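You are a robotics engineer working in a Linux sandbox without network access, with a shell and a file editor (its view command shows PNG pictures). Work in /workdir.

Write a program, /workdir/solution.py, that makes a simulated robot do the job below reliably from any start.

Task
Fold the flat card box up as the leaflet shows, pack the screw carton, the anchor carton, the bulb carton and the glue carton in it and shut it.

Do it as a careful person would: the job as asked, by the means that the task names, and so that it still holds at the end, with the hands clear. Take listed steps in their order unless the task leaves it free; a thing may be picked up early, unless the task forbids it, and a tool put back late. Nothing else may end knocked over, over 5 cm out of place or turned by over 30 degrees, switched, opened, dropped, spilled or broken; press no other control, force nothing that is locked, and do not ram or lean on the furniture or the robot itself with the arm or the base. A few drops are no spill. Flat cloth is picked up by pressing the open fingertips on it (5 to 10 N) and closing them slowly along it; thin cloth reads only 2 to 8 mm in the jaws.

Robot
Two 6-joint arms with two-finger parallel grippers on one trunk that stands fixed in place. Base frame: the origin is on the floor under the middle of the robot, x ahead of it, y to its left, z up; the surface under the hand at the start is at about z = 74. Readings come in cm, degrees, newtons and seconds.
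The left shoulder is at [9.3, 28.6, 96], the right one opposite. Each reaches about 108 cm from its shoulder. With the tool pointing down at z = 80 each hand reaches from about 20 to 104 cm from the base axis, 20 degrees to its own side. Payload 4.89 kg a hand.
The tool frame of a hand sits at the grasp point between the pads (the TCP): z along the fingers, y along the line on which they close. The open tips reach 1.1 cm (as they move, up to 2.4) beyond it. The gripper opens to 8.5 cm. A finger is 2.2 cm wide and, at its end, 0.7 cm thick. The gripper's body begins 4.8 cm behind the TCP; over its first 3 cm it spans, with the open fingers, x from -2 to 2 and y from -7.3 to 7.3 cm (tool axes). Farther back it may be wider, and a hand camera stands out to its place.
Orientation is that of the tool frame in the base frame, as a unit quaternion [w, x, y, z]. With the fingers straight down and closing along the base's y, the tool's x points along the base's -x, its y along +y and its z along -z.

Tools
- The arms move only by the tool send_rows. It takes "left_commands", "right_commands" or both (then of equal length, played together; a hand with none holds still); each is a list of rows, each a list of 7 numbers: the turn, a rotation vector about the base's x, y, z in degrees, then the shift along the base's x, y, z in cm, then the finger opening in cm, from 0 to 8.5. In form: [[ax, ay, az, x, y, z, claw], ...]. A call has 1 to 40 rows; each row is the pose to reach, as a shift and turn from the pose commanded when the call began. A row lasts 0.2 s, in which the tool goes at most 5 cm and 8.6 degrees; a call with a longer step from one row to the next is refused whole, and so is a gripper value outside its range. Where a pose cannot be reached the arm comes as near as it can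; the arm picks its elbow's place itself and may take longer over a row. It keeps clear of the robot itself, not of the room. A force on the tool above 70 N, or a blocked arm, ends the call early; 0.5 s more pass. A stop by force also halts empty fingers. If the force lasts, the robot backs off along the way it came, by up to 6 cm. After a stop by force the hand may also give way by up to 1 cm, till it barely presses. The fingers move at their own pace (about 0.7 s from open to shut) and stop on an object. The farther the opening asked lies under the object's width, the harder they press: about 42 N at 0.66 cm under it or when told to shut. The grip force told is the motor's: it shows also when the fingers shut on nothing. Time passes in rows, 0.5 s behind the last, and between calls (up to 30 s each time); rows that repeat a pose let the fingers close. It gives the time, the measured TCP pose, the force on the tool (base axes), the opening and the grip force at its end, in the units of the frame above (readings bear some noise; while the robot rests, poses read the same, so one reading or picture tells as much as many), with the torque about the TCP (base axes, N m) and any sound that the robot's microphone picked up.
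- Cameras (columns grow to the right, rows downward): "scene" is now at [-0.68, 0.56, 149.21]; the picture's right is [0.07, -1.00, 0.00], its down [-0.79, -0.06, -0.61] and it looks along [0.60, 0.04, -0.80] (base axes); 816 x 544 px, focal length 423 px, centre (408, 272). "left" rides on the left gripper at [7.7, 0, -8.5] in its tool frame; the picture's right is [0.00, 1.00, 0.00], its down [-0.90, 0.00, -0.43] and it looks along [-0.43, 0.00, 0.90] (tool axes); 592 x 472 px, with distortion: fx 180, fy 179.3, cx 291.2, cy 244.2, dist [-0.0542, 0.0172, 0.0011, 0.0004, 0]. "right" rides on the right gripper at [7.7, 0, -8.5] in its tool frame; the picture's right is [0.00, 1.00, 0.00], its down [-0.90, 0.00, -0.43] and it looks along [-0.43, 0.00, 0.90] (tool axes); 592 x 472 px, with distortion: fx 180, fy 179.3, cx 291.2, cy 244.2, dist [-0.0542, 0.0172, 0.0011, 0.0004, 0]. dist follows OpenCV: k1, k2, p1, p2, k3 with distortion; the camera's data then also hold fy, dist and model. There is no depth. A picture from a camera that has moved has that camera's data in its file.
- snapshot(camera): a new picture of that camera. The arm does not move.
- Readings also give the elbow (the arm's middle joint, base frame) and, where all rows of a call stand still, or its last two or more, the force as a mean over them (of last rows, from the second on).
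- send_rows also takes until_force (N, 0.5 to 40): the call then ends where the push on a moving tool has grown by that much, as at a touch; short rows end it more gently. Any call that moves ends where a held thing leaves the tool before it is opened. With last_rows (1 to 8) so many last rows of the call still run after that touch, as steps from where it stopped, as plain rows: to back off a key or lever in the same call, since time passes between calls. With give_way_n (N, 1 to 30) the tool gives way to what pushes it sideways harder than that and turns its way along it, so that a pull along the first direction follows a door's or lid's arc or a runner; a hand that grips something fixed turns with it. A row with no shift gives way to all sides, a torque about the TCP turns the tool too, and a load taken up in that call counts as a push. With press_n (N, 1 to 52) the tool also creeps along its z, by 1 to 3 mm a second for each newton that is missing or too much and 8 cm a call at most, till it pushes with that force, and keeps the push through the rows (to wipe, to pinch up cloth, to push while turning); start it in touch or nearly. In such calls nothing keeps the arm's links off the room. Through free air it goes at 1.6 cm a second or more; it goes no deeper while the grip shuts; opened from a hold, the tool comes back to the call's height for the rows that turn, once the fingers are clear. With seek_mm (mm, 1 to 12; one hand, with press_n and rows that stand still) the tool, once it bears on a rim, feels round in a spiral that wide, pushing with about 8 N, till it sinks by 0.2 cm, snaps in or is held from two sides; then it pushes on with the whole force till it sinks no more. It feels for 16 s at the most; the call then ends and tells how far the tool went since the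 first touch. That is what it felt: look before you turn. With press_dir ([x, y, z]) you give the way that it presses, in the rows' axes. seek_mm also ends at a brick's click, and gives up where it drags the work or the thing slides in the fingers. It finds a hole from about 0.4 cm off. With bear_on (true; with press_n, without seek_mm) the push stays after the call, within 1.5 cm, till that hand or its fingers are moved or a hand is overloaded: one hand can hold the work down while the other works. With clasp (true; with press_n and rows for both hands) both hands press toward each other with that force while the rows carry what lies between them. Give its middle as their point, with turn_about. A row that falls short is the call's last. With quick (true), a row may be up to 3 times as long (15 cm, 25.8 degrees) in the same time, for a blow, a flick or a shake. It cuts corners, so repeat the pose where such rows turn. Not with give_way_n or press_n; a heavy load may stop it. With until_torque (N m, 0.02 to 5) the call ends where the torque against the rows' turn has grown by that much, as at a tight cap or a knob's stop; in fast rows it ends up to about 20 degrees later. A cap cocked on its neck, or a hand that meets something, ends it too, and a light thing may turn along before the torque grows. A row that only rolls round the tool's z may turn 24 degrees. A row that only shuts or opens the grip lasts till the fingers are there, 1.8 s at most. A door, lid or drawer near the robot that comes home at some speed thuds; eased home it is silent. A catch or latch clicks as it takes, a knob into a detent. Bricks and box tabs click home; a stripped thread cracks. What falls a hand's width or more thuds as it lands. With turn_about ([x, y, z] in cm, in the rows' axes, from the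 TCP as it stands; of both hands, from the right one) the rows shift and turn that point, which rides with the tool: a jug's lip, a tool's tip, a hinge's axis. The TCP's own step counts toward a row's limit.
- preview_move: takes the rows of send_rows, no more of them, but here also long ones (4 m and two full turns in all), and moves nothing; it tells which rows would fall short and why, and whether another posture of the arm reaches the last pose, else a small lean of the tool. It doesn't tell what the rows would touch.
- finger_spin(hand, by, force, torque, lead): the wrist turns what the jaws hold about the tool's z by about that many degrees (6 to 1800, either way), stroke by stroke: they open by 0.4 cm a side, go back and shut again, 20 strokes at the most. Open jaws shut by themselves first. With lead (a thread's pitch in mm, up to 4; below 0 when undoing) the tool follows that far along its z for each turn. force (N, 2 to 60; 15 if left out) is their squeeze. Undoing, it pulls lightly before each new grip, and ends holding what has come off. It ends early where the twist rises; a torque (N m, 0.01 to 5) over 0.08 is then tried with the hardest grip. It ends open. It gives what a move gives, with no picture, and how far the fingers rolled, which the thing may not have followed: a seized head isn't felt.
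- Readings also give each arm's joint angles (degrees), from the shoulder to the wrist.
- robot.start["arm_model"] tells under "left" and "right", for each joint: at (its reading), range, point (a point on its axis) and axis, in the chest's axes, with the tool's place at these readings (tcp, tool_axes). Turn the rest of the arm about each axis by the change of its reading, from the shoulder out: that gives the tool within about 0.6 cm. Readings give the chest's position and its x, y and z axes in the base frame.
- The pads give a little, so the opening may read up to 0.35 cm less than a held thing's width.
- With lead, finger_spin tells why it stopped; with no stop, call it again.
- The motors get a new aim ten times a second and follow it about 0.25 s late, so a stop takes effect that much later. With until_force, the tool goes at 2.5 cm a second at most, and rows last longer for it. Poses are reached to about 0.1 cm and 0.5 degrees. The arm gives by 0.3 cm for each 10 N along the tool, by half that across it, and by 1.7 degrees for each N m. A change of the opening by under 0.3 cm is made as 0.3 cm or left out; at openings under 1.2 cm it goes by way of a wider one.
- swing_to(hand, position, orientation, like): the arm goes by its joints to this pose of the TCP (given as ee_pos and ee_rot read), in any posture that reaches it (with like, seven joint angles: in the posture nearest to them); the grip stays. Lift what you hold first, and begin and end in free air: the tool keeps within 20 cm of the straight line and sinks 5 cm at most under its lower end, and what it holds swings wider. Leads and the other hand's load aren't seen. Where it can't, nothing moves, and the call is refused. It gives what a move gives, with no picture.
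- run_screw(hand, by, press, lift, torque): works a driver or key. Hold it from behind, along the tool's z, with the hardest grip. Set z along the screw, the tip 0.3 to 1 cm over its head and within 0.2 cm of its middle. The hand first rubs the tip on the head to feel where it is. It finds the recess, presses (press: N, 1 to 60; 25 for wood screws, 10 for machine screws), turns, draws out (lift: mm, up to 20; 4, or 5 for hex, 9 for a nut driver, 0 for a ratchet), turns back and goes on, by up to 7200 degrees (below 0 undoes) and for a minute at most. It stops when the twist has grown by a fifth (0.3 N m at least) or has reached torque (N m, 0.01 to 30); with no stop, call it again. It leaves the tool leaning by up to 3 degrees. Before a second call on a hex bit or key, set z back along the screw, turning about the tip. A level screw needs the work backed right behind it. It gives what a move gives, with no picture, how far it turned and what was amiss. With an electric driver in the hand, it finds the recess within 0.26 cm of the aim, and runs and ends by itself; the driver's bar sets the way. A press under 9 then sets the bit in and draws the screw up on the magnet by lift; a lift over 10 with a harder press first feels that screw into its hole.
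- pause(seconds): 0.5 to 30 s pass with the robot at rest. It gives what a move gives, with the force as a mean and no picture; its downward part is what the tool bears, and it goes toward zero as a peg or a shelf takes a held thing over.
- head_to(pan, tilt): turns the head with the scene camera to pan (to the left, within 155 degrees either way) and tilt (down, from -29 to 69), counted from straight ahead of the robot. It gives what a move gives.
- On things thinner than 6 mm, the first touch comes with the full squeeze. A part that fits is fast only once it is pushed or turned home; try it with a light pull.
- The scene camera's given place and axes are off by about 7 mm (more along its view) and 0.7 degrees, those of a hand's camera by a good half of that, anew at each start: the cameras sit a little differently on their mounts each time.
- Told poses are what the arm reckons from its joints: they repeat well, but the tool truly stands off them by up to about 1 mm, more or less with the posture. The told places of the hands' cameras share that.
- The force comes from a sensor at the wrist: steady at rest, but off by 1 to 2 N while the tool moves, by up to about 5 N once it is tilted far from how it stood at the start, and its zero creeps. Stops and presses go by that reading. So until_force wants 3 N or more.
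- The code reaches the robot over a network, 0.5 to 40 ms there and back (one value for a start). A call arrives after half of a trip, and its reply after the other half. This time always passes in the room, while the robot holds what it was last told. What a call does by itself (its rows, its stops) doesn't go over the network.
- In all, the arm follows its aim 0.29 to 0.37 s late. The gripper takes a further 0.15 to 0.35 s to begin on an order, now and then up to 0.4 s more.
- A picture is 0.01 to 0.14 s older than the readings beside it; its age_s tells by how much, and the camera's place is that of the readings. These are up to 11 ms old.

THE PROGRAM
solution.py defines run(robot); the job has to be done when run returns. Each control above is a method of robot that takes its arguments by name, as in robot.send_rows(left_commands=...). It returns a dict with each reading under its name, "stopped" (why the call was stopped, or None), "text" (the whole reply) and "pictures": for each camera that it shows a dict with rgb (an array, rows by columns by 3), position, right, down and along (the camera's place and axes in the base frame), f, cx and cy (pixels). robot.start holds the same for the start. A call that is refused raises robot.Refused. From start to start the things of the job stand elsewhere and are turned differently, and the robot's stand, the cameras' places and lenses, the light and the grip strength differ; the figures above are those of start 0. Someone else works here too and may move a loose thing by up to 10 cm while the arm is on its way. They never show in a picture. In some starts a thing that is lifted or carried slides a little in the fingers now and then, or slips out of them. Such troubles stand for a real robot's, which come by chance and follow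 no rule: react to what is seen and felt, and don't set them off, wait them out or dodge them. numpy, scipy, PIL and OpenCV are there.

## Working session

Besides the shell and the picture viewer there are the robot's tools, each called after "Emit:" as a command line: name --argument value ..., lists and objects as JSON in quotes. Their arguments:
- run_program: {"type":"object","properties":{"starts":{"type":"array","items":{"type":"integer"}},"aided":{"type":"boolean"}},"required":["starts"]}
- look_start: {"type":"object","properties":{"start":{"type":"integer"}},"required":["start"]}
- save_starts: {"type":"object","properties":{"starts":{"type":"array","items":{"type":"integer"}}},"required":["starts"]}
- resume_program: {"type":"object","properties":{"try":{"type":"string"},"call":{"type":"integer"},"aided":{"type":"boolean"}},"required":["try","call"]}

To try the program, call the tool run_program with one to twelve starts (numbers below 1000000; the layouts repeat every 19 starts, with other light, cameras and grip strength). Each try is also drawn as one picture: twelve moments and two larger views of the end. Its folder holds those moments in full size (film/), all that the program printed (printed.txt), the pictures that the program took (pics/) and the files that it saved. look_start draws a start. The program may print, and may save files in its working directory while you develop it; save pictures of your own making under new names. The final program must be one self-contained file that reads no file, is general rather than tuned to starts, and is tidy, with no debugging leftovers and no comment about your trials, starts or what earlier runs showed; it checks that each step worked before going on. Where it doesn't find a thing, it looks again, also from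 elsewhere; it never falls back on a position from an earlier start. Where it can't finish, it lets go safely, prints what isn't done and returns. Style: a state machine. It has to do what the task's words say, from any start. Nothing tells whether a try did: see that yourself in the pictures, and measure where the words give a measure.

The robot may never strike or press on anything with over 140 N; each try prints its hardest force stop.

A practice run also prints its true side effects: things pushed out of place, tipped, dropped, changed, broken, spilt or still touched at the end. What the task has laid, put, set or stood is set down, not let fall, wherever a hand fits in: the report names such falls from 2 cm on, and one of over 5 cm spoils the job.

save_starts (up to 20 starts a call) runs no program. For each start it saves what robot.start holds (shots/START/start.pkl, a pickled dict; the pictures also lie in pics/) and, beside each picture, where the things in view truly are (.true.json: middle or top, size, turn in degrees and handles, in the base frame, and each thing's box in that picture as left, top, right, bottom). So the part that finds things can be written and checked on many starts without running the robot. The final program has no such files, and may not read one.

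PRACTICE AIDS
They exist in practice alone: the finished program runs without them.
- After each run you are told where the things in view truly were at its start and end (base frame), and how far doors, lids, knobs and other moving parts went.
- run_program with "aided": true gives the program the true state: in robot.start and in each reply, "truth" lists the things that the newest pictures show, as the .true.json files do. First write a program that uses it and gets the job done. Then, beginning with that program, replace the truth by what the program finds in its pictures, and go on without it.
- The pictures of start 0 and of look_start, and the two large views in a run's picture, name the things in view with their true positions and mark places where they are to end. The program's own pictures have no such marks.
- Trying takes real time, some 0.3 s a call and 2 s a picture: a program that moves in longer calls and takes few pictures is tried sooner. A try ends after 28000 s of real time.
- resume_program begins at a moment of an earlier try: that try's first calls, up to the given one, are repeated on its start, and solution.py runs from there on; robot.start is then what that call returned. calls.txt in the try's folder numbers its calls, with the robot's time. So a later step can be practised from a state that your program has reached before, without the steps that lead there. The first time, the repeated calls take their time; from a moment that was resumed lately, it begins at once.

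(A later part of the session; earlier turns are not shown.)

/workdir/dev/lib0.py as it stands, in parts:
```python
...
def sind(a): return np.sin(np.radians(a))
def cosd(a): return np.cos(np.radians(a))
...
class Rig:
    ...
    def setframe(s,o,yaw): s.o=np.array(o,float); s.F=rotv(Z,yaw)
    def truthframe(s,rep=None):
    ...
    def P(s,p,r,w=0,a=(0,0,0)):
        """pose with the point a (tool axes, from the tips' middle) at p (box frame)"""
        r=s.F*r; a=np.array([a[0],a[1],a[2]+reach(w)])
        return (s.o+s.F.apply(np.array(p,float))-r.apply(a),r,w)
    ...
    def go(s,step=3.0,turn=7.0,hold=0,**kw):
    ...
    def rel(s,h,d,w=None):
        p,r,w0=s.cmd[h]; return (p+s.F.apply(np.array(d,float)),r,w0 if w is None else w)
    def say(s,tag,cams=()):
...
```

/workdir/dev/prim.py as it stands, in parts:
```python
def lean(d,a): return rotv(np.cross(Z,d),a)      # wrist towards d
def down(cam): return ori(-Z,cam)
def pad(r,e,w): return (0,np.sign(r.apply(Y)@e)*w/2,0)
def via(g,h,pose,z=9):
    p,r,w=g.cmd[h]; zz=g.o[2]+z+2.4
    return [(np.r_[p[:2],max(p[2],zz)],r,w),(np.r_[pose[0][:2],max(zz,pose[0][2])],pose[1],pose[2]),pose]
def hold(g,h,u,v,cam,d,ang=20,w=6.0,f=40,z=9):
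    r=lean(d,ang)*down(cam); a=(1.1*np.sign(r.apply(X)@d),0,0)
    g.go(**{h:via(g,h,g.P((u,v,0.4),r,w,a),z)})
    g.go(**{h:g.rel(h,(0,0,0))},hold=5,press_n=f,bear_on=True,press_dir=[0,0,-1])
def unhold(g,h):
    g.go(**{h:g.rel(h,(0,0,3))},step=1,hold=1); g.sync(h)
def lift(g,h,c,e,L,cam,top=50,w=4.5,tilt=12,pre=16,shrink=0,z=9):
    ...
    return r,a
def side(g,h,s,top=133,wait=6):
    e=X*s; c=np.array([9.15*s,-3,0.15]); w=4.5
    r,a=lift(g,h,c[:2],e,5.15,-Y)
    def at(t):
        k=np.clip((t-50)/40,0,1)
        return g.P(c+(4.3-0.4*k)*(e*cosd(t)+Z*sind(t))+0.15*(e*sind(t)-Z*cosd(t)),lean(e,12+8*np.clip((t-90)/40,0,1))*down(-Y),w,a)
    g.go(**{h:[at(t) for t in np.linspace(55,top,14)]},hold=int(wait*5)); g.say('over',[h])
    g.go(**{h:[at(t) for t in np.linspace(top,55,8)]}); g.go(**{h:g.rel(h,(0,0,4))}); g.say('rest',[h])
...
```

```bash
cd /workdir; dev/L
```

```text
/workdir/runs/021_start0
06:26:53
top110 #2 t=122 L(0.03,12.37,4.14)F(-1.6,5.5,1.4) R(-0.28,-3.07,0.59)F(-3.7,-1.9,39.7) LS=74 RS=71 LFE=82 RFE=81 LBE=-1 FW=2 WT=21 IW=85 box[ 0.  -0.   0.1] y-175 t0
top130 #4 t=124 L(0.02,11.41,3.62)F(0.9,4.6,1.0) R(-0.28,-3.07,0.59)F(-4.0,-1.9,39.5) LS=74 RS=71 LFE=82 RFE=81 LBE=-1 FW=2 WT=21 IW=108 box[ 0.  -0.   0.1] y-175 t0
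top150 #6 t=126 L(0.05,10.68,2.89)F(-0.7,5.6,1.5) R(-0.28,-3.08,0.59)F(-3.2,-2.5,39.8) LS=74 RS=71 LFE=82 RFE=81 LBE=-1 FW=1 WT=21 IW=127 box[ 0.  -0.   0.1] y-175 t0
top165 #8 t=128 L(0.06,10.28,2.23)F(-0.9,4.5,2.5) R(-0.27,-3.08,0.59)F(-4.1,-2.3,39.5) LS=74 RS=71 LFE=82 RFE=81 LBE=-1 WT=20 IW=143 box[ 0.  -0.   0.1] y-175 t0
top178 #10 t=130 L(0.07,10.17,1.66)F(0.8,2.7,5.4) R(-0.27,-3.08,0.59)F(-3.9,-2.3,39.5) LS=74 RS=71 LFE=82 RFE=81 LBE=-1 WT=20 IW=154 box[ 0.  -0.   0.1] y-175 t0
held #12 t=135 L(0.07,10.17,1.66)F(0.8,2.9,5.2) R(-0.27,-3.08,0.59)F(-4.1,-2.0,39.3) LS=74 RS=71 LFE=82 RFE=81 LBE=-1 WT=20 IW=154 box[ 0.  -0.   0.1] y-175 t0
rest #14 t=138 L(0.03,14.28,3.94)F(0.1,1.6,-0.8) R(-0.27,-3.07,0.59)F(-3.8,-2.2,39.2) LS=74 RS=71 LFE=82 RFE=81 LBE=-1 WT=10 IW=91 box[ 0.  -0.   0.1] y-175 t0
```

```bash
cd /workdir; grep -h "S=1[3-9]" runs/0{08,09,10,11,12,13,14,15,16}*/log.txt runs/00*/printed.txt | cut -c1-220 | head -30; grep -n -B2 -A6 "S=1[56]" runs/*/log.txt | cut -c1-220 | head -40
```

```text
(no output)
```

```bash
cd /workdir; grep -l "160" runs/*/log.txt runs/*/printed.txt; grep -h -B4 -A3 "160" runs/01[0-6]*/log.txt runs/01[0-6]*/printed.txt| cut -c1-260 | head -30
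```

```text
runs/015_start0/log.txt
runs/002_start0/printed.txt
1 150 0 F [5.6 1.7 8.6] [ 5.98 -4.84  2.69] 140.0 rel 74.2
   ! 154.1 None ['stops so far: 1, the hardest at 70 N']
   ! 157.1 None ['stops so far: 1, the hardest at 70 N']
1 165 0 F [ 3.5 -3.  22.9] [ 5.67 -4.87  2.24] 147.9 rel 80.5
   ! 160.2 None ['stops so far: 1, the hardest at 70 N']
   ! 163.2 None ['stops so far: 1, the hardest at 70 N']
1 178 0 F [ 0.7 -1.  21.9] [ 5.35 -4.89  1.59] 160.0 rel 86.7
   ! 166.9 None ['stops so far: 1, the hardest at 70 N']
   ! 171.2 None ['stops so far: 1, the hardest at 70 N']
lift 61.6
```

```bash
cd /workdir; python3 - <<'E'
s=open('dev/prim.py').read()
s=s[:s.index('def side(')]+'''def side(g,h,s,top=172,wait=5):
    e=X*s; c=np.array([9.15*s,-3,0.15]); w=4.5
    r,a=lift(g,h,c[:2],e,5.15,-Y)
    def at(t):
        k=np.clip((t-50)/40,0,1)
        return g.P(c+(4.3-0.4*k)*(e*cosd(t)+Z*sind(t))+0.15*(e*sind(t)-Z*cosd(t)),lean(e,12)*down(-Y),w,a)
    g.go(**{h:[at(t) for t in np.linspace(55,top,16)]},hold=int(wait*5)-1); g.say('over',[h])
    g.go(**{h:[at(t) for t in np.linspace(top,65,8)]}); g.go(**{h:g.rel(h,(0,0,4))}); g.say('rest',[h])
def ear(g,h,su,sv,cam,ang=152,wait=3,rho=3.6):
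    r=down(cam); path=[]
    for t in np.r_[-50,np.linspace(-25,ang,14)]:
        ub=9.15-rho*sind(t)+0.15*cosd(t); v=9.3+rho*cosd(t)+0.15*sind(t)+1.1
        ua=max(ub+1.5,np.interp(t,[100,125],[10.8,9.3]))
        path.append(g.P((su*(ua+ub)/2,sv*v,2.6),r,ua-ub))
    g.go(**{h:via(g,h,path[0],7.5)}); g.go(**{h:path[1:]},hold=int(5*wait)); g.say('ear',[h])
    g.go(**{h:path[::-1][:8]}); g.go(**{h:g.rel(h,(0,0,5))}); g.say('rest',[h])
'''
open('dev/prim.py','w').write(s)
E
cat > dev/e1.py <<'E'
def run(robot):
    g=Rig(robot); g.truthframe()
    g.go(right=g.P((-10,-6,12),down(-Y),4.5))
    for s in (-1,1):
        hold(g,'left',-2*s,6,Y,Y)
        side(g,'right',s)
        unhold(g,'left'); g.say('x',['left']); g.truthframe(g.last)
    g.go(left=g.rel('left',(0,6,9)))
    hold(g,'right',0,-4,-Y,-Y); g.say('hold',['right']); g.truthframe(g.last)
    for s in (-1,1): ear(g,'left',s,1,Y)
    r,a=lift(g,'left',(0,14.75),Y,5.5,-X,top=60,shrink=-0.4); g.say('front',['left']); g.truthframe(g.last)
    def A(v,z,l=20,w=4.5):
        r=lean(Y,l)*down(-X); return g.P((0,v,z),r,w,pad(r,Y,w))
    g.go(left=[A(16.3,4.0,12),A(15.7,3.1)],step=0.5,hold=1); g.say('slide',['left'])
    arc=lambda t:A(9.65+6.7*cosd(t),0.15+6.7*sind(t))
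    for t0,t1 in ((28,70),(70,100),(100,118)):
        g.go(left=[arc(t) for t in np.linspace(t0,t1,7)],hold=2); g.say(f'arc{t1}',['left'])
    def top(k):
        rad=3.3+0.9*k; t=168+47*k; return A(9.65+rad*cosd(t),5.25+rad*sind(t),20-20*k)
    for k0,k1 in ((0,.5),(.5,1)):
        g.go(left=[top(k) for k in np.linspace(k0,k1,5)],hold=2+int(k0*20)); g.say(f'top{k1}',['left'])
    g.go(left=[top(k) for k in np.linspace(1,0,4)]+[arc(t) for t in np.linspace(118,80,6)]+[A(16,8)],hold=2); g.say('rest',['left'])
E
cat dev/lib0.py dev/prim.py dev/e1.py > solution.py
```

```text
(no output)
```

Emit:
run_program --starts '[0]' --aided true

```text
start 0: the program ran to its end; ended at 140 s after 68 calls; force stops 0; side effects: kit box is still touched; picture: runs/022_start0/film.png
truly, at the start (base frame, cm): flat card box middle [48.1, -4.9, 74.1], turned -175.0 degrees; screw carton middle [75.0, 27.9, 75.9], turned -90.0 degrees; flat card box inside top [48.2, -5.1, 74.3], turned -175.0 degrees; anchor carton middle [67.9, 27.5, 75.9], turned -87.0 degrees; bulb carton middle [60.7, 27.1, 76.2], turned -84.0 degrees; glue carton middle [53.5, 26.7, 75.8], turned -90.0 degrees; flat card box left side middle [59.8, -4.0, 74.1], turned to 0.0 degrees (shut 90.0, open 0.0); flat card box left back ear middle [60.8, -16.1, 74.1], turned to 0.0 degrees (shut 90.0, open 0.0); flat card box back wall middle [49.2, -17.1, 74.1], turned to -0.0 degrees (shut 90.0, open 0.0); box leaflet middle [78.6, -17.1, 87.3], turned -96.0 degrees; flat card box left front ear middle [58.8, 8.2, 74.1], turned to -0.0 degrees (shut 90.0, open 0.0); flat card box front wall middle [47.1, 7.2, 74.1], turned to -0.0 degrees (shut 90.0, open 0.0); flat card box left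 lid wing middle [60.8, -28.3, 74.1], turned to 0.0 degrees (shut 90.0, open 0.0); flat card box right side middle [36.5, -5.9, 74.1], turned to 0.0 degrees (shut 90.0, open 0.0); flat card box right back ear middle [37.5, -18.0, 74.1], turned to 0.0 degrees (shut 90.0, open 0.0); flat card box lid middle [50.1, -28.8, 74.1], turned to 0.0 degrees (shut 90.0, open 0.0)
truly, at the end (base frame, cm): flat card box middle [48.7, -5.2, 74.1], turned -174.0 degrees; screw carton middle [75.0, 27.9, 75.9], turned -90.0 degrees; flat card box inside top [48.7, -5.3, 74.3], turned -174.0 degrees; anchor carton middle [67.9, 27.5, 75.9], turned -87.0 degrees; bulb carton middle [60.7, 27.1, 76.2], turned -84.0 degrees; glue carton middle [53.5, 26.7, 75.8], turned -90.0 degrees; flat card box inner wall middle [47.4, 7.7, 80.3], turned to 34.9 degrees (shut 90.0, open 0.0); flat card box wall top middle [47.3, 8.6, 77.6], turned to 39.3 degrees (shut 90.0, open 0.0); flat card box back wall middle [49.9, -17.3, 74.2], turned to 0.0 degrees (shut 90.0, open 0.0); flat card box front wall middle [47.5, 6.5, 75.7], turned to 37.5 degrees (shut 90.0, open 0.0); flat card box left side middle [58.1, -4.2, 76.7], turned to 82.8 degrees (shut 90.0, open 0.0); flat card box right side middle [39.2, -6.1, 76.7], turned to 82.5 degrees (shut 90.0, open 0.0); flat card box right front ear middle [36.9, 5.8, 76.5], turned to -22.1 degrees (shut 90.0, open 0.0); flat card box left back ear middle [61.0, -15.5, 76.5], turned to -38.6 degrees (shut 90.0, open 0.0); flat card box right back ear middle [38.6, -17.8, 76.4], turned to -39.4 degrees (shut 90.0, open 0.0); flat card box left front ear middle [58.2, 7.8, 76.5], turned to -27.6 degrees (shut 90.0, open 0.0)
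truly, parts that move: flat card box left side turns from 90 (shut) to 0 (open) degrees: 0 at the start, 0 to 159.5 on the way, 82.8 at the end; flat card box left back ear turns from 90 (shut) to 0 (open) degrees: 0 at the start, -73.9 to 0 on the way, -38.6 at the end; flat card box back wall turns from 90 (shut) to 0 (open) degrees: -0 at the start, -0 to -0 on the way, 0 at the end; flat card box left front ear turns from 90 (shut) to 0 (open) degrees: -0 at the start, -73.9 to -0 on the way, -27.6 at the end; flat card box front wall turns from 90 (shut) to 0 (open) degrees: -0 at the start, -0 to 78 on the way, 37.5 at the end; flat card box left lid wing turns from 90 (shut) to 0 (open) degrees: 0 at the start, 0 to 0 on the way, 0 at the end; flat card box right side turns from 90 (shut) to 0 (open) degrees: 0 at the start, 0 to 159.5 on the way, 82.5 at the end; flat card box right back ear turns from 90 (shut) to 0 (open) degrees: 0 at the start, -73.8 to 0.1 on the way, -39.4 at the end
```

```bash
cd /workdir; dev/L
```

```text
/workdir/runs/022_start0
06:31:45
frame [48.12 -4.94 74.  ] 4.71
  lift z0 0.07 x 4.06 L 4.57 [-14.5  -1.6   5.5] [-15.5  -3.6   6.1]
over #11 t=33 L(2.33,4.98,0.55)F(-1.4,4.2,38.9) R(-3.26,-2.96,1.78)F(-8.5,-1.7,13.0) RS=160 RFE=-74 RBE=-74 box[ 0.6 -0.   0.1] y-174 t0
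rest #14 t=38 L(2.34,4.97,0.56)F(-1.8,4.5,39.5) R(-8.68,-3.02,8.31)F(-1.1,-0.6,-1.1) RS=91 RFE=-39 RBE=-39 box[ 0.6 -0.   0.1] y-174 t0
   ! 38.8 ['stopped in row 4 (left hand): the held thing left the tool; the commanded pose is now the measured one']
x #17 t=40 L(2.09,4.95,3.59)F(0.0,1.5,-0.7) R(-8.62,-3.05,8.30)F(-0.8,-0.6,-1.0) RS=91 RFE=-39 RBE=-39 box[0.5 0.  0.2] y-174 t0
frame [48.6 -4.9 74. ] 5.81
  lift z0 0.08 x 4.26 L 4.83 [14.6 -0.9  0. ] [13.1 -3.8  6.1]
over #26 t=67 L(-1.93,4.90,0.59)F(-5.3,4.3,39.0) R(3.46,-3.05,1.91)F(6.9,-1.4,13.4) LS=160 RS=91 LFE=-74 RFE=-39 LBE=-74 RBE=-39 box[-0.1  0.   0.1] y-175 t0
rest #29 t=71 L(-1.93,4.90,0.59)F(-5.0,4.1,38.8) R(8.84,-3.09,8.35)F(0.6,0.5,0.0) LS=91 RS=91 LFE=-39 RFE=-39 LBE=-39 RBE=-39 box[-0.1  0.   0.1] y-175 t0
   ! 71.8 ['stopped in row 4 (left hand): the held thing left the tool; the commanded pose is now the measured one']
x #32 t=73 L(-1.90,4.96,3.56)F(0.0,2.0,-0.6) R(8.88,-3.07,8.26)F(0.5,0.8,-0.3) LS=91 RS=91 LFE=-39 RFE=-39 LBE=-39 RBE=-39 box[-0.1  0.   0.2] y-175 t0
frame [48.5  -4.92 74.  ] 5.35
hold #36 t=78 L(-1.91,10.95,12.60)F(0.0,1.5,-0.7) R(0.16,-3.01,0.60)F(-4.4,3.2,39.5) LS=91 RS=91 LFE=-39 RFE=-39 LBE=-39 RBE=-39 box[0.  0.  0.1] y-175 t0
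frame [48.5  -4.92 74.  ] 5.35
ear #39 t=87 L(-8.34,7.30,2.63)F(0.3,0.5,-0.5) R(0.18,-3.01,0.60)F(-3.6,3.1,39.7) LS=91 RS=92 LFE=-39 RFE=-13 LBE=-39 RBE=-39 box[0.  0.  0.1] y-175 t0
rest #42 t=92 L(-8.50,12.46,7.64)F(-0.2,-0.2,-0.6) R(0.19,-3.02,0.60)F(-3.5,2.5,39.5) LS=91 RS=92 LFE=-39 RFE=-13 LBE=-39 RBE=-39 box[0.  0.  0.1] y-175 t0
ear #45 t=101 L(8.35,7.22,2.63)F(-0.1,0.0,0.0) R(0.21,-3.02,0.59)F(-3.3,2.9,39.1) LS=92 RS=92 LFE=-18 RFE=-13 LBE=-39 RBE=-39 box[0.1 0.  0.1] y-175 t0
rest #48 t=105 L(8.46,12.48,7.58)F(0.2,0.4,-0.2) R(0.21,-3.02,0.59)F(-2.9,2.9,38.7) LS=92 RS=92 LFE=-18 RFE=-13 LBE=-39 RBE=-39 box[0.1 0.  0.1] y-175 t0
  lift z0 0.07 x 4.64 L 5.16 [ 1.9 15.1  0. ] [1.2 7.6 5.2]
front #54 t=120 L(0.03,15.36,5.05)F(1.0,8.3,5.1) R(0.23,-3.22,0.58)F(-2.8,-4.4,38.6) LS=92 RS=92 LFE=-18 RFE=-13 LBE=-39 RBE=-39 WT=41 IW=15 box[ 0.1 -0.3  0.1] y-174 t0
frame [48.62 -5.2  74.  ] 5.65
slide #56 t=123 L(0.00,13.72,3.87)F(0.2,4.2,0.5) R(0.12,-2.94,0.59)F(-3.3,-3.2,40.3) LS=92 RS=92 LFE=-18 RFE=-13 LBE=-39 RBE=-39 WT=32 IW=49 box[-0.   0.   0.1] y-174 t0
arc70 #58 t=125 L(-0.01,9.92,7.18)F(-0.7,4.9,0.1) R(0.12,-2.94,0.59)F(-2.8,-3.1,40.2) LS=90 RS=90 LFE=-26 RFE=-25 LBE=-39 RBE=-39 FW=42 WT=36 IW=49 box[-0.   0.   0.1] y-174 t0
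arc100 #60 t=128 L(0.05,6.49,7.58)F(1.0,4.1,1.7) R(0.13,-2.94,0.59)F(-3.1,-3.1,40.2) LS=89 RS=88 LFE=-39 RFE=-38 LBE=-39 RBE=-39 FW=70 WT=37 IW=50 box[ 0.1 -0.   0.1] y-174 t0
arc118 #62 t=130 L(0.02,4.43,6.94)F(-0.3,2.8,2.3) R(0.13,-2.94,0.59)F(-3.1,-2.8,40.1) LS=86 RS=86 LFE=-42 RFE=-42 LBE=-39 RBE=-39 FW=78 WT=42 IW=57 box[ 0.1 -0.   0.1] y-174 t0
top0.5 #64 t=132 L(-0.03,3.75,5.00)F(0.7,1.4,3.3) R(0.13,-2.93,0.59)F(-3.1,-2.6,40.2) LS=84 RS=83 LFE=-40 RFE=-38 LBE=-39 RBE=-39 FW=78 WT=57 IW=63 box[ 0.1 -0.   0.1] y-174 t0
top1 #66 t=136 L(0.13,4.05,3.47)F(0.1,14.2,16.0) R(0.10,-2.94,0.62)F(-3.2,-8.0,38.4) LS=83 RS=82 LFE=-35 RFE=-34 LBE=-39 RBE=-39 FW=73 WT=74 IW=64 box[ 0.1 -0.   0.1] y-174 t0
rest #68 t=140 L(0.01,13.86,8.70)F(-0.1,1.4,-0.4) R(0.12,-2.95,0.59)F(-3.0,-2.9,40.0) LS=83 RS=82 LFE=-28 RFE=-22 LBE=-39 RBE=-39 FW=38 WT=39 IW=35 box[ 0.1 -0.   0.1] y-174 t0
```

```bash
cd /workdir; sed -i 's/top=172,wait=5/top=147,wait=6/' dev/prim.py; cat dev/lib0.py dev/prim.py dev/e1.py > solution.py
```

```text
(no output)
```

Emit:
run_program --starts '[0]' --aided true

```text
start 0: the program ran to its end; ended at 143 s after 70 calls; force stops 0; side effects: kit box is still touched; picture: runs/023_start0/film.png
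truly, at the start (base frame, cm): flat card box middle [48.1, -4.9, 74.1], turned -175.0 degrees; screw carton middle [75.0, 27.9, 75.9], turned -90.0 degrees; flat card box inside top [48.2, -5.1, 74.3], turned -175.0 degrees; anchor carton middle [67.9, 27.5, 75.9], turned -87.0 degrees; bulb carton middle [60.7, 27.1, 76.2], turned -84.0 degrees; glue carton middle [53.5, 26.7, 75.8], turned -90.0 degrees; flat card box left side middle [59.8, -4.0, 74.1], turned to 0.0 degrees (shut 90.0, open 0.0); flat card box left back ear middle [60.8, -16.1, 74.1], turned to 0.0 degrees (shut 90.0, open 0.0); flat card box back wall middle [49.2, -17.1, 74.1], turned to -0.0 degrees (shut 90.0, open 0.0); box leaflet middle [78.6, -17.1, 87.3], turned -96.0 degrees; flat card box left front ear middle [58.8, 8.2, 74.1], turned to -0.0 degrees (shut 90.0, open 0.0); flat card box front wall middle [47.1, 7.2, 74.1], turned to -0.0 degrees (shut 90.0, open 0.0); flat card box left lid wing middle [60.8, -28.3, 74.1], turned to 0.0 degrees (shut 90.0, open 0.0); flat card box right side middle [36.5, -5.9, 74.1], turned to 0.0 degrees (shut 90.0, open 0.0); flat card box right back ear middle [37.5, -18.0, 74.1], turned to 0.0 degrees (shut 90.0, open 0.0); flat card box lid middle [50.1, -28.8, 74.1], turned to 0.0 degrees (shut 90.0, open 0.0)
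truly, at the end (base frame, cm): flat card box middle [48.6, -5.0, 74.1], turned -174.0 degrees; screw carton middle [75.0, 27.9, 75.9], turned -90.0 degrees; flat card box inside top [48.7, -5.1, 74.3], turned -174.0 degrees; anchor carton middle [67.9, 27.5, 75.9], turned -87.0 degrees; bulb carton middle [60.7, 27.1, 76.2], turned -84.0 degrees; glue carton middle [53.5, 26.7, 75.8], turned -90.0 degrees; flat card box inner wall middle [47.4, 7.5, 80.7], turned to 47.8 degrees (shut 90.0, open 0.0); flat card box wall top middle [47.3, 8.4, 78.1], turned to 20.1 degrees (shut 90.0, open 0.0); flat card box back wall middle [49.8, -17.1, 74.1], turned to 0.0 degrees (shut 90.0, open 0.0); flat card box front wall middle [47.5, 6.5, 76.0], turned to 45.4 degrees (shut 90.0, open 0.0); flat card box right side middle [39.1, -5.9, 76.7], turned to 80.0 degrees (shut 90.0, open 0.0); flat card box left side middle [58.1, -4.0, 76.7], turned to 81.7 degrees (shut 90.0, open 0.0); flat card box left front ear middle [54.3, 5.1, 77.1], turned to 86.6 degrees (shut 90.0, open 0.0); flat card box right front ear middle [41.0, 4.0, 77.2], turned to 83.8 degrees (shut 90.0, open 0.0); flat card box right back ear middle [40.2, -18.0, 76.7], turned to -1.0 degrees (shut 90.0, open 0.0); flat card box left back ear middle [59.3, -16.1, 76.7], turned to -0.8 degrees (shut 90.0, open 0.0)
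truly, parts that move: flat card box left side turns from 90 (shut) to 0 (open) degrees: 0 at the start, 0 to 139.5 on the way, 81.7 at the end; flat card box left back ear turns from 90 (shut) to 0 (open) degrees: 0 at the start, -10.1 to 0 on the way, -0.8 at the end; flat card box back wall turns from 90 (shut) to 0 (open) degrees: -0 at the start, -0 to -0 on the way, 0 at the end; flat card box left front ear turns from 90 (shut) to 0 (open) degrees: -0 at the start, -10.1 to 152.2 on the way, 86.6 at the end; flat card box front wall turns from 90 (shut) to 0 (open) degrees: -0 at the start, -0 to 91.5 on the way, 45.4 at the end; flat card box left lid wing turns from 90 (shut) to 0 (open) degrees: 0 at the start, 0 to 0 on the way, 0 at the end; flat card box right side turns from 90 (shut) to 0 (open) degrees: 0 at the start, 0 to 136.7 on the way, 80 at the end; flat card box right back ear turns from 90 (shut) to 0 (open) degrees: 0 at the start, -4.3 to 0.1 on the way, -1 at the end
```

```bash
cd /workdir; dev/L
```

```text
/workdir/runs/023_start0
06:35:37
frame [48.12 -4.94 74.  ] 4.71
  lift z0 0.07 x 4.06 L 4.57 [-14.5  -1.6   5.5] [-15.5  -3.6   6.1]
over #12 t=35 L(2.28,5.03,0.57)F(-1.7,4.3,38.7) R(-3.78,-2.94,3.10)F(-3.5,-1.4,6.4) RS=137 RFE=-4 RBE=-4 box[ 0.6 -0.   0.1] y-174 t0
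rest #15 t=39 L(2.28,5.02,0.57)F(-1.7,4.5,39.0) R(-8.68,-2.99,8.30)F(-1.1,-0.2,-0.8) RS=80 RFE=-1 RBE=-1 box[ 0.6 -0.   0.1] y-174 t0
   ! 40.4 ['stopped in row 4 (left hand): the held thing left the tool; the commanded pose is now the measured one']
x #18 t=41 L(2.09,4.94,3.52)F(-0.2,1.5,-1.3) R(-8.63,-3.02,8.29)F(-0.7,-0.5,-1.1) RS=80 RFE=-1 RBE=-1 box[0.5 0.  0.2] y-174 t0
frame [48.58 -4.9  74.  ] 5.65
  lift z0 0.05 x 4.34 L 4.85 [15.1 -1.6 -0.5] [12.4 -3.7  5.3]
over #28 t=70 L(-1.95,4.91,0.60)F(-5.1,4.3,38.8) R(3.91,-3.05,3.17)F(3.4,-0.7,8.6) LS=140 RS=80 LFE=-10 RFE=-1 LBE=-10 RBE=-1 box[-0.1  0.   0.1] y-175 t0
rest #31 t=73 L(-1.94,4.89,0.60)F(-5.1,4.3,39.0) R(8.79,-3.03,8.32)F(0.6,0.5,0.1) LS=82 RS=80 LFE=-1 RFE=-1 LBE=-1 RBE=-1 box[-0.1  0.   0.1] y-175 t0
   ! 74.5 ['stopped in row 4 (left hand): the held thing left the tool; the commanded pose is now the measured one']
x #34 t=76 L(-1.87,4.91,3.53)F(0.1,1.5,-0.8) R(8.83,-3.05,8.27)F(0.2,0.5,-0.2) LS=82 RS=80 LFE=-1 RFE=-1 LBE=-1 RBE=-1 box[-0.1  0.   0.2] y-175 t0
frame [48.5 -4.9 74. ] 5.49
hold #38 t=82 L(-1.92,10.93,12.58)F(-0.0,1.6,-1.1) R(-0.03,-3.03,0.61)F(-5.7,0.0,40.1) LS=82 RS=80 LFE=-1 RFE=-1 LBE=-1 RBE=-1 box[0.  0.  0.1] y-175 t0
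frame [48.5 -4.9 74. ] 5.49
ear #41 t=91 L(-8.39,7.31,2.72)F(0.0,0.2,-0.3) R(-0.01,-3.02,0.61)F(-5.3,-0.4,40.3) LS=82 RS=89 LFE=-1 RFE=153 LBE=-1 RBE=-1 box[ 0.1 -0.   0.1] y-175 t0
rest #44 t=95 L(-8.62,12.59,7.64)F(0.3,0.4,-0.7) R(0.00,-3.02,0.61)F(-4.6,-0.4,39.8) LS=82 RS=80 LFE=-1 RFE=86 LBE=-1 RBE=-1 box[ 0.1 -0.   0.1] y-175 t0
ear #47 t=104 L(8.28,7.31,2.68)F(0.6,0.5,-1.0) R(0.02,-3.03,0.61)F(-4.2,-0.3,39.9) LS=91 RS=80 LFE=152 RFE=86 LBE=-1 RBE=-1 box[ 0.1 -0.   0.1] y-174 t0
rest #50 t=109 L(8.51,12.50,7.60)F(0.2,-0.1,-0.4) R(0.02,-3.02,0.62)F(-4.4,0.0,40.0) LS=82 RS=80 LFE=87 RFE=86 LBE=-1 RBE=-1 box[ 0.1 -0.   0.1] y-174 t0
  lift z0 0.07 x 4.81 L 5.33 [ 1.9 14.7  2.1] [1.5 6.8 3.5]
front #56 t=124 L(0.08,15.38,5.21)F(1.4,7.3,3.5) R(0.07,-3.10,0.61)F(-3.5,-1.8,39.5) LS=82 RS=80 LFE=87 RFE=86 LBE=-1 RBE=-1 WT=43 IW=15 box[ 0.1 -0.   0.1] y-174 t0
frame [48.62 -4.94 74.  ] 5.49
slide #58 t=126 L(0.06,13.66,3.86)F(-0.6,4.2,0.7) R(-0.05,-3.05,0.60)F(-3.4,-2.7,39.8) LS=82 RS=80 LFE=87 RFE=86 LBE=-1 RBE=-1 WT=34 IW=46 box[-0.   0.   0.1] y-174 t0
arc70 #60 t=129 L(0.05,9.87,7.22)F(-1.1,4.4,0.1) R(-0.05,-3.05,0.61)F(-3.2,-1.9,40.2) LS=82 RS=80 LFE=87 RFE=86 LBE=-1 RBE=-1 FW=42 WT=37 IW=46 box[-0.   0.   0.1] y-174 t0
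arc100 #62 t=131 L(0.07,6.40,7.63)F(1.6,3.7,3.1) R(-0.05,-3.05,0.60)F(-3.5,-2.0,39.9) LS=82 RS=80 LFE=87 RFE=86 LBE=-1 RBE=-1 FW=72 WT=37 IW=46 box[-0.   0.   0.1] y-174 t0
arc118 #64 t=134 L(0.06,4.42,7.01)F(-1.6,2.1,4.1) R(-0.05,-3.05,0.61)F(-3.4,-1.9,39.8) LS=82 RS=80 LFE=94 RFE=96 LBE=-1 RBE=-1 FW=90 WT=38 IW=48 box[-0.   0.   0.1] y-174 t0
top0.5 #66 t=136 L(0.09,3.98,5.82)F(-1.8,8.9,21.7) R(-0.05,-3.05,0.62)F(-2.9,-2.2,39.2) LS=82 RS=81 LFE=100 RFE=97 LBE=-1 RBE=-1 FW=92 WT=33 IW=66 box[-0.   0.   0.1] y-174 t0
top1 #68 t=140 L(0.20,3.99,3.56)F(0.5,11.5,15.9) R(-0.04,-3.07,0.62)F(-3.6,-5.7,38.9) LS=83 RS=83 LFE=93 RFE=93 LBE=-1 RBE=-1 FW=91 WT=34 IW=87 box[-0.  -0.1  0.1] y-174 t0
rest #70 t=143 L(0.03,13.91,8.73)F(0.2,1.4,-0.3) R(-0.05,-3.03,0.60)F(-3.7,-1.9,40.2) LS=82 RS=80 LFE=87 RFE=84 LBE=-1 RBE=-1 FW=45 WT=20 IW=48 box[-0.  -0.1  0.1] y-174 t0
```

```bash
cd /workdir; sed -i 's/top=147,wait=6/top=170,wait=5/' dev/prim.py; python3 - <<'E'
s=open('dev/prim.py').read()
s=s.replace("r=down(cam); path=[]\n    for t in np.r_[-50,np.linspace(-25,ang,14)]:","r=down(cam); path=[g.P((su*u,sv*v,2.6),r,0) for u,v in ((13.6,10.3),(12.6,12.0),(11,13.4))]\n    for t in np.linspace(0,ang,12):")
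s=s.replace("ua=max(ub+1.5,np.interp(t,[100,125],[10.8,9.3]))","ua=np.interp(t,[0,20,100,125],[9.3,10.3,10.3,9.3])")
open('dev/prim.py','w').write(s)
s=open('dev/e1.py').read()
i=s.index("    for s in (-1,1): ear")
open('dev/e0.py','w').write(s[:i])
open('dev/e1.py','w').write("def run(robot):\n    g=Rig(robot); g.setframe([48.5,-4.92,74],5.35)\n"+s[i:])
E
cat dev/lib0.py dev/prim.py dev/e1.py > solution.py
```

```text
(no output)
```

Emit:
resume_program --try "022_start0" --call 36 --aided true

```text
start 0: the program ran to its end; ended at 138 s after 32 calls; force stops 0; side effects: kit box is still touched; picture: runs/024_start0/film.png
truly, at the start (base frame, cm): flat card box middle [48.1, -4.9, 74.1], turned -175.0 degrees; screw carton middle [75.0, 27.9, 75.9], turned -90.0 degrees; flat card box inside top [48.2, -5.1, 74.3], turned -175.0 degrees; anchor carton middle [67.9, 27.5, 75.9], turned -87.0 degrees; bulb carton middle [60.7, 27.1, 76.2], turned -84.0 degrees; glue carton middle [53.5, 26.7, 75.8], turned -90.0 degrees; flat card box left side middle [59.8, -4.0, 74.1], turned to 0.0 degrees (shut 90.0, open 0.0); flat card box left back ear middle [60.8, -16.1, 74.1], turned to 0.0 degrees (shut 90.0, open 0.0); flat card box back wall middle [49.2, -17.1, 74.1], turned to -0.0 degrees (shut 90.0, open 0.0); box leaflet middle [78.6, -17.1, 87.3], turned -96.0 degrees; flat card box left front ear middle [58.8, 8.2, 74.1], turned to -0.0 degrees (shut 90.0, open 0.0); flat card box front wall middle [47.1, 7.2, 74.1], turned to -0.0 degrees (shut 90.0, open 0.0); flat card box left lid wing middle [60.8, -28.3, 74.1], turned to 0.0 degrees (shut 90.0, open 0.0); flat card box right side middle [36.5, -5.9, 74.1], turned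 to 0.0 degrees (shut 90.0, open 0.0); flat card box right back ear middle [37.5, -18.0, 74.1], turned to 0.0 degrees (shut 90.0, open 0.0); flat card box lid middle [50.1, -28.8, 74.1], turned to 0.0 degrees (shut 90.0, open 0.0)
truly, at the end (base frame, cm): flat card box middle [48.7, -5.2, 74.1], turned -174.0 degrees; screw carton middle [75.0, 27.9, 75.9], turned -90.0 degrees; flat card box inside top [48.7, -5.3, 74.3], turned -174.0 degrees; anchor carton middle [67.9, 27.5, 75.9], turned -87.0 degrees; bulb carton middle [60.7, 27.1, 76.2], turned -84.0 degrees; glue carton middle [53.5, 26.7, 75.8], turned -90.0 degrees; flat card box inner wall middle [47.5, 7.0, 80.7], turned to 32.7 degrees (shut 90.0, open 0.0); flat card box wall top middle [47.4, 8.1, 78.1], turned to 38.9 degrees (shut 90.0, open 0.0); flat card box back wall middle [49.8, -17.3, 74.1], turned to 0.0 degrees (shut 90.0, open 0.0); flat card box front wall middle [47.6, 6.3, 76.0], turned to 45.1 degrees (shut 90.0, open 0.0); flat card box left side middle [57.8, -4.3, 76.7], turned to 88.9 degrees (shut 90.0, open 0.0); flat card box right side middle [39.5, -6.1, 76.7], turned to 89.6 degrees (shut 90.0, open 0.0); flat card box left front ear middle [54.0, 4.9, 76.8], turned to 86.2 degrees (shut 90.0, open 0.0); flat card box right front ear middle [41.5, 3.7, 76.7], turned to 86.5 degrees (shut 90.0, open 0.0); flat card box left back ear middle [60.7, -15.6, 76.7], turned to -39.3 degrees (shut 90.0, open 0.0); flat card box right back ear middle [38.8, -17.7, 76.7], turned to -39.4 degrees (shut 90.0, open 0.0)
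truly, parts that move: flat card box left side turns from 90 (shut) to 0 (open) degrees: 0 at the start, 0 to 159.5 on the way, 88.9 at the end; flat card box left back ear turns from 90 (shut) to 0 (open) degrees: 0 at the start, -73.9 to 0 on the way, -39.3 at the end; flat card box back wall turns from 90 (shut) to 0 (open) degrees: -0 at the start, -0 to -0 on the way, 0 at the end; flat card box left front ear turns from 90 (shut) to 0 (open) degrees: -0 at the start, -73.9 to 151.9 on the way, 86.2 at the end; flat card box front wall turns from 90 (shut) to 0 (open) degrees: -0 at the start, -0 to 90.5 on the way, 45.1 at the end; flat card box left lid wing turns from 90 (shut) to 0 (open) degrees: 0 at the start, 0 to 0 on the way, 0 at the end; flat card box right side turns from 90 (shut) to 0 (open) degrees: 0 at the start, 0 to 159.5 on the way, 89.6 at the end; flat card box right back ear turns from 90 (shut) to 0 (open) degrees: 0 at the start, -73.8 to 0.1 on the way, -39.4 at the end
```

```bash
cd /workdir; dev/L
```

```text
/workdir/runs/024_start0
06:39:17
ear #3 t=87 L(-8.23,7.26,2.63)F(-0.1,0.1,0.0) R(0.20,-3.04,0.61)F(-3.2,2.3,39.4) LS=91 RS=91 LFE=-39 RFE=153 LBE=-39 RBE=-39 box[ 0.1 -0.1  0.1] y-175 t0
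rest #6 t=91 L(-8.23,12.52,7.57)F(-0.0,-0.1,-0.5) R(0.20,-3.05,0.61)F(-3.1,2.4,39.5) LS=91 RS=90 LFE=-39 RFE=86 LBE=-39 RBE=-39 box[ 0.1 -0.1  0.1] y-175 t0
ear #9 t=100 L(8.40,7.25,2.55)F(0.1,0.5,-0.1) R(0.20,-3.05,0.61)F(-3.0,1.9,39.3) LS=89 RS=90 LFE=152 RFE=86 LBE=-39 RBE=-39 box[ 0.1 -0.1  0.1] y-175 t0
rest #12 t=104 L(8.35,12.59,7.60)F(-0.0,-0.2,-0.6) R(0.20,-3.05,0.61)F(-3.5,1.7,39.3) LS=89 RS=90 LFE=86 RFE=86 LBE=-39 RBE=-39 box[ 0.1 -0.1  0.1] y-175 t0
  lift z0 0.05 x 4.69 L 5.14 [ 1.4 15.7  0. ] [0.9 7.6 5.5]
front #18 t=120 L(0.05,15.25,5.14)F(0.9,8.4,5.3) R(0.21,-3.22,0.58)F(-3.1,-3.3,38.5) LS=89 RS=90 LFE=86 RFE=86 LBE=-39 RBE=-39 WT=41 IW=17 box[ 0.1 -0.3  0.1] y-174 t0
frame [48.62 -5.18 74.  ] 5.5
slide #20 t=121 L(-0.00,13.67,3.88)F(0.8,4.2,0.8) R(0.11,-2.95,0.58)F(-3.3,-2.8,39.9) LS=89 RS=90 LFE=86 RFE=86 LBE=-39 RBE=-39 WT=32 IW=51 box[-0.  -0.   0.1] y-174 t0
arc70 #22 t=124 L(-0.01,9.87,7.17)F(-1.3,4.7,0.2) R(0.10,-2.96,0.58)F(-3.1,-2.9,39.4) LS=89 RS=90 LFE=86 RFE=87 LBE=-39 RBE=-39 FW=42 WT=34 IW=51 box[-0.  -0.   0.1] y-174 t0
arc100 #24 t=126 L(0.01,6.37,7.65)F(1.2,3.6,1.7) R(0.10,-2.95,0.58)F(-3.5,-2.8,39.5) LS=89 RS=90 LFE=88 RFE=88 LBE=-39 RBE=-39 FW=72 WT=35 IW=50 box[-0.  -0.   0.1] y-174 t0
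arc118 #26 t=129 L(-0.00,4.42,6.96)F(-0.4,2.1,3.1) R(0.10,-2.95,0.58)F(-3.0,-2.4,39.2) LS=89 RS=90 LFE=90 RFE=90 LBE=-39 RBE=-39 FW=90 WT=35 IW=51 box[-0.  -0.   0.1] y-174 t0
top0.5 #28 t=131 L(-0.04,3.72,5.12)F(-0.3,1.3,4.6) R(0.10,-2.95,0.58)F(-3.3,-2.3,39.6) LS=89 RS=90 LFE=90 RFE=90 LBE=-39 RBE=-39 FW=90 WT=52 IW=61 box[ 0.1 -0.   0.1] y-174 t0
top1 #30 t=135 L(0.14,4.04,3.59)F(-0.7,13.4,16.9) R(0.12,-2.96,0.61)F(-2.6,-10.8,37.9) LS=89 RS=90 LFE=89 RFE=89 LBE=-39 RBE=-39 FW=86 WT=73 IW=61 box[ 0.1 -0.   0.1] y-174 t0
rest #32 t=138 L(-0.01,13.90,8.81)F(0.1,1.1,-0.4) R(0.12,-2.95,0.61)F(-2.7,-2.3,39.6) LS=89 RS=90 LFE=86 RFE=86 LBE=-39 RBE=-39 FW=45 WT=39 IW=33 box[ 0.1 -0.   0.1] y-174 t0
```

```bash
cd /workdir; cp dev/e1.py dev/e_front.py; cat > dev/e1.py <<'E'
def run(robot):
    g=Rig(robot); g.setframe([48.68,-5.18,74],5.5)
    def B(v,z,w,l):
        r=lean(Y,l)*down(-X); return g.P((0,v,z),r,w,pad(r,-Y,w))
    arc=lambda t:B(9.65+7.5*cosd(t),0.15+7.5*sind(t),4.7,35)
    g.go(left=[B(12.5,11.5,4.7,20),B(15,11.5,4.7,35),arc(55)])
    g.go(left=[arc(t) for t in np.linspace(55,118,10)],hold=2); g.say('up',['left'])
    def at(a):
        k=np.clip((a-20)/90,0,1); hv=8.95+0.26*k; hz=5.25+0.54*k; d=3.7-0.4*k
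        v=hv-d*sind(a)-0.15*cosd(a); z=hz-d*cosd(a)+0.15*sind(a); l=35*np.clip((a-30)/78,0,1)
        return B(v,z,(9.8-v)/cosd(l),l)
    for a0,a1 in ((108,80),(80,50),(50,30),(30,15),(15,7),(7,0)):
        g.go(left=[at(a) for a in np.linspace(a0,a1,6)[1:]],hold=3); g.say(f'a{a1} w{g.rep["left_width"]} g{g.rep["left_grip_force"]}',['left'])
    g.go(left=g.rel('left',(0,0,0),3),hold=3); g.say('open',['left'])
    g.go(left=g.rel('left',(0,0,8),6),hold=3); g.say('rest',['left','scene'])
E
cat dev/lib0.py dev/prim.py dev/e1.py > solution.py
```

```text
(no output)
```

Emit:
resume_program --try "024_start0" --call 68 --aided true

```text
start 0: the program ran to its end; ended at 162 s after 20 calls; force stops 0; side effects: kit box is still touched; picture: runs/025_start0/film.png
truly, at the start (base frame, cm): flat card box middle [48.1, -4.9, 74.1], turned -175.0 degrees; screw carton middle [75.0, 27.9, 75.9], turned -90.0 degrees; flat card box inside top [48.2, -5.1, 74.3], turned -175.0 degrees; anchor carton middle [67.9, 27.5, 75.9], turned -87.0 degrees; bulb carton middle [60.7, 27.1, 76.2], turned -84.0 degrees; glue carton middle [53.5, 26.7, 75.8], turned -90.0 degrees; flat card box left side middle [59.8, -4.0, 74.1], turned to 0.0 degrees (shut 90.0, open 0.0); flat card box left back ear middle [60.8, -16.1, 74.1], turned to 0.0 degrees (shut 90.0, open 0.0); flat card box back wall middle [49.2, -17.1, 74.1], turned to -0.0 degrees (shut 90.0, open 0.0); box leaflet middle [78.6, -17.1, 87.3], turned -96.0 degrees; flat card box left front ear middle [58.8, 8.2, 74.1], turned to -0.0 degrees (shut 90.0, open 0.0); flat card box front wall middle [47.1, 7.2, 74.1], turned to -0.0 degrees (shut 90.0, open 0.0); flat card box left lid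 wing middle [60.8, -28.3, 74.1], turned to 0.0 degrees (shut 90.0, open 0.0); flat card box right side middle [36.5, -5.9, 74.1], turned to 0.0 degrees (shut 90.0, open 0.0); flat card box right back ear middle [37.5, -18.0, 74.1], turned to 0.0 degrees (shut 90.0, open 0.0); flat card box lid middle [50.1, -28.8, 74.1], turned to 0.0 degrees (shut 90.0, open 0.0)
truly, at the end (base frame, cm): flat card box middle [48.7, -5.1, 74.1], turned -174.0 degrees; screw carton middle [75.0, 27.9, 75.9], turned -90.0 degrees; flat card box inside top [48.7, -5.3, 74.3], turned -174.0 degrees; anchor carton middle [67.9, 27.5, 75.9], turned -87.0 degrees; bulb carton middle [60.7, 27.1, 76.2], turned -84.0 degrees; glue carton middle [53.5, 26.7, 75.8], turned -90.0 degrees; flat card box inner wall middle [47.7, 5.3, 80.0], turned to 49.8 degrees (shut 90.0, open 0.0); flat card box wall top middle [47.4, 7.5, 78.5], turned to 49.7 degrees (shut 90.0, open 0.0); flat card box back wall middle [49.9, -17.3, 74.1], turned to 0.0 degrees (shut 90.0, open 0.0); flat card box left side middle [57.8, -4.2, 76.7], turned to 89.2 degrees (shut 90.0, open 0.0); flat card box right side middle [39.5, -6.0, 76.7], turned to 89.2 degrees (shut 90.0, open 0.0); flat card box front wall middle [47.6, 6.1, 76.2], turned to 51.8 degrees (shut 90.0, open 0.0); flat card box left front ear middle [54.0, 4.9, 76.7], turned to 86.7 degrees (shut 90.0, open 0.0); flat card box right front ear middle [41.5, 3.7, 76.7], turned to 86.7 degrees (shut 90.0, open 0.0); flat card box left back ear middle [60.8, -15.5, 76.7], turned to -39.3 degrees (shut 90.0, open 0.0); flat card box right back ear middle [38.9, -17.7, 76.7], turned to -39.4 degrees (shut 90.0, open 0.0)
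truly, parts that move: flat card box left side turns from 90 (shut) to 0 (open) degrees: 0 at the start, 0 to 91.4 on the way, 89.2 at the end; flat card box left back ear turns from 90 (shut) to 0 (open) degrees: 0 at the start, -39.3 to 0 on the way, -39.3 at the end; flat card box back wall turns from 90 (shut) to 0 (open) degrees: -0 at the start, -0 to -0 on the way, 0 at the end; flat card box left front ear turns from 90 (shut) to 0 (open) degrees: -0 at the start, -39.3 to 151.9 on the way, 86.7 at the end; flat card box front wall turns from 90 (shut) to 0 (open) degrees: -0 at the start, -0 to 90.5 on the way, 51.8 at the end; flat card box left lid wing turns from 90 (shut) to 0 (open) degrees: 0 at the start, 0 to 0 on the way, 0 at the end; flat card box right side turns from 90 (shut) to 0 (open) degrees: 0 at the start, 0 to 91.4 on the way, 89.2 at the end; flat card box right back ear turns from 90 (shut) to 0 (open) degrees: 0 at the start, -39.4 to 0 on the way, -39.4 at the end
```

```bash
cd /workdir; dev/L
```

```text
/workdir/runs/025_start0
06:43:20
up #3 t=143 L(0.06,8.05,5.45)F(1.1,3.7,0.9) R(0.07,-2.95,0.60)F(-2.7,-2.8,39.8) LS=88 RS=89 LFE=89 RFE=89 LBE=-39 RBE=-39 FW=86 WT=43 IW=36 box[ 0.  -0.   0.1] y-174 t0
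a80 w4.52 g1.2 #5 t=145 L(0.03,7.72,4.38)F(1.5,2.5,1.4) R(0.07,-2.95,0.60)F(-2.7,-2.4,39.8) LS=88 RS=89 LFE=90 RFE=90 LBE=-39 RBE=-39 FW=89 WT=55 IW=43 box[ 0.  -0.   0.1] y-174 t0
a50 w3.6 g1.4 #7 t=148 L(0.03,8.00,3.15)F(1.0,2.0,3.9) R(0.07,-2.95,0.60)F(-2.8,-2.4,39.4) LS=88 RS=89 LFE=90 RFE=90 LBE=-39 RBE=-39 FW=90 WT=72 IW=54 box[ 0.  -0.   0.1] y-174 t0
a30 w2.87 g3.9 #9 t=150 L(0.01,8.41,2.29)F(-0.4,1.0,2.9) R(0.07,-2.95,0.60)F(-3.1,-2.6,39.4) LS=89 RS=89 LFE=90 RFE=90 LBE=-39 RBE=-39 FW=89 WT=83 IW=64 box[ 0.  -0.   0.1] y-174 t0
a15 w2.04 g5.9 #11 t=153 L(0.03,8.80,2.00)F(-2.9,2.1,9.6) R(0.07,-2.95,0.60)F(-2.8,-1.9,39.3) LS=89 RS=89 LFE=90 RFE=90 LBE=-39 RBE=-39 FW=90 WT=89 IW=71 box[ 0.  -0.   0.1] y-174 t0
a7 w1.89 g20.7 #13 t=155 L(0.08,8.96,2.00)F(-1.0,0.5,11.3) R(0.07,-2.95,0.60)F(-2.6,-2.4,39.4) LS=89 RS=89 LFE=90 RFE=90 LBE=-39 RBE=-39 FW=89 WT=86 IW=78 box[ 0.  -0.   0.1] y-174 t0
a0 w1.6 g24.7 #15 t=158 L(0.05,9.07,2.04)F(-0.1,-3.6,11.1) R(0.07,-2.94,0.60)F(-2.7,-2.1,39.3) LS=89 RS=89 LFE=90 RFE=90 LBE=-39 RBE=-39 FW=89 WT=78 IW=91 box[0.  0.1 0.1] y-174 t0
open #17 t=160 L(0.10,9.06,2.17)F(1.5,-1.5,1.8) R(0.07,-2.94,0.60)F(-3.0,-2.3,39.5) LS=89 RS=89 LFE=90 RFE=90 LBE=-39 RBE=-39 FW=88 WT=74 IW=81 box[0.  0.1 0.1] y-174 t0
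rest #20 t=162 L(0.05,9.25,10.07)F(0.4,0.2,-0.1) R(0.08,-2.94,0.60)F(-2.8,-2.1,39.4) LS=89 RS=89 LFE=87 RFE=87 LBE=-39 RBE=-39 FW=52 WT=50 IW=50 box[0.  0.1 0.1] y-174 t0
```

```bash
cd /workdir; cp dev/e1.py dev/e_roll.py; cat > dev/e1.py <<'E'
def run(robot):
    g=Rig(robot); g.setframe([48.68,-5.18,74],5.5); r=down(-X)
    S=lambda t:g.say(f'{t} w{g.rep["left_width"]} g{g.rep["left_grip_force"]}',['left'])
    g.go(left=g.P((0,9.05,2.05),r,1.3),hold=3); S('a')
    g.go(left=g.P((0,9.25,2.05),r,0),hold=5); S('b')
    g.go(left=g.P((0,9.3,1.5),r,0),hold=5); S('c')
    g.go(left=g.rel('left',(0,0,0),3),hold=3); S('open')
    g.go(left=g.rel('left',(0,0,8),6),hold=3); g.say('rest',['left','scene'])
E
cat dev/lib0.py dev/prim.py dev/e1.py > solution.py
```

```text
(no output)
```

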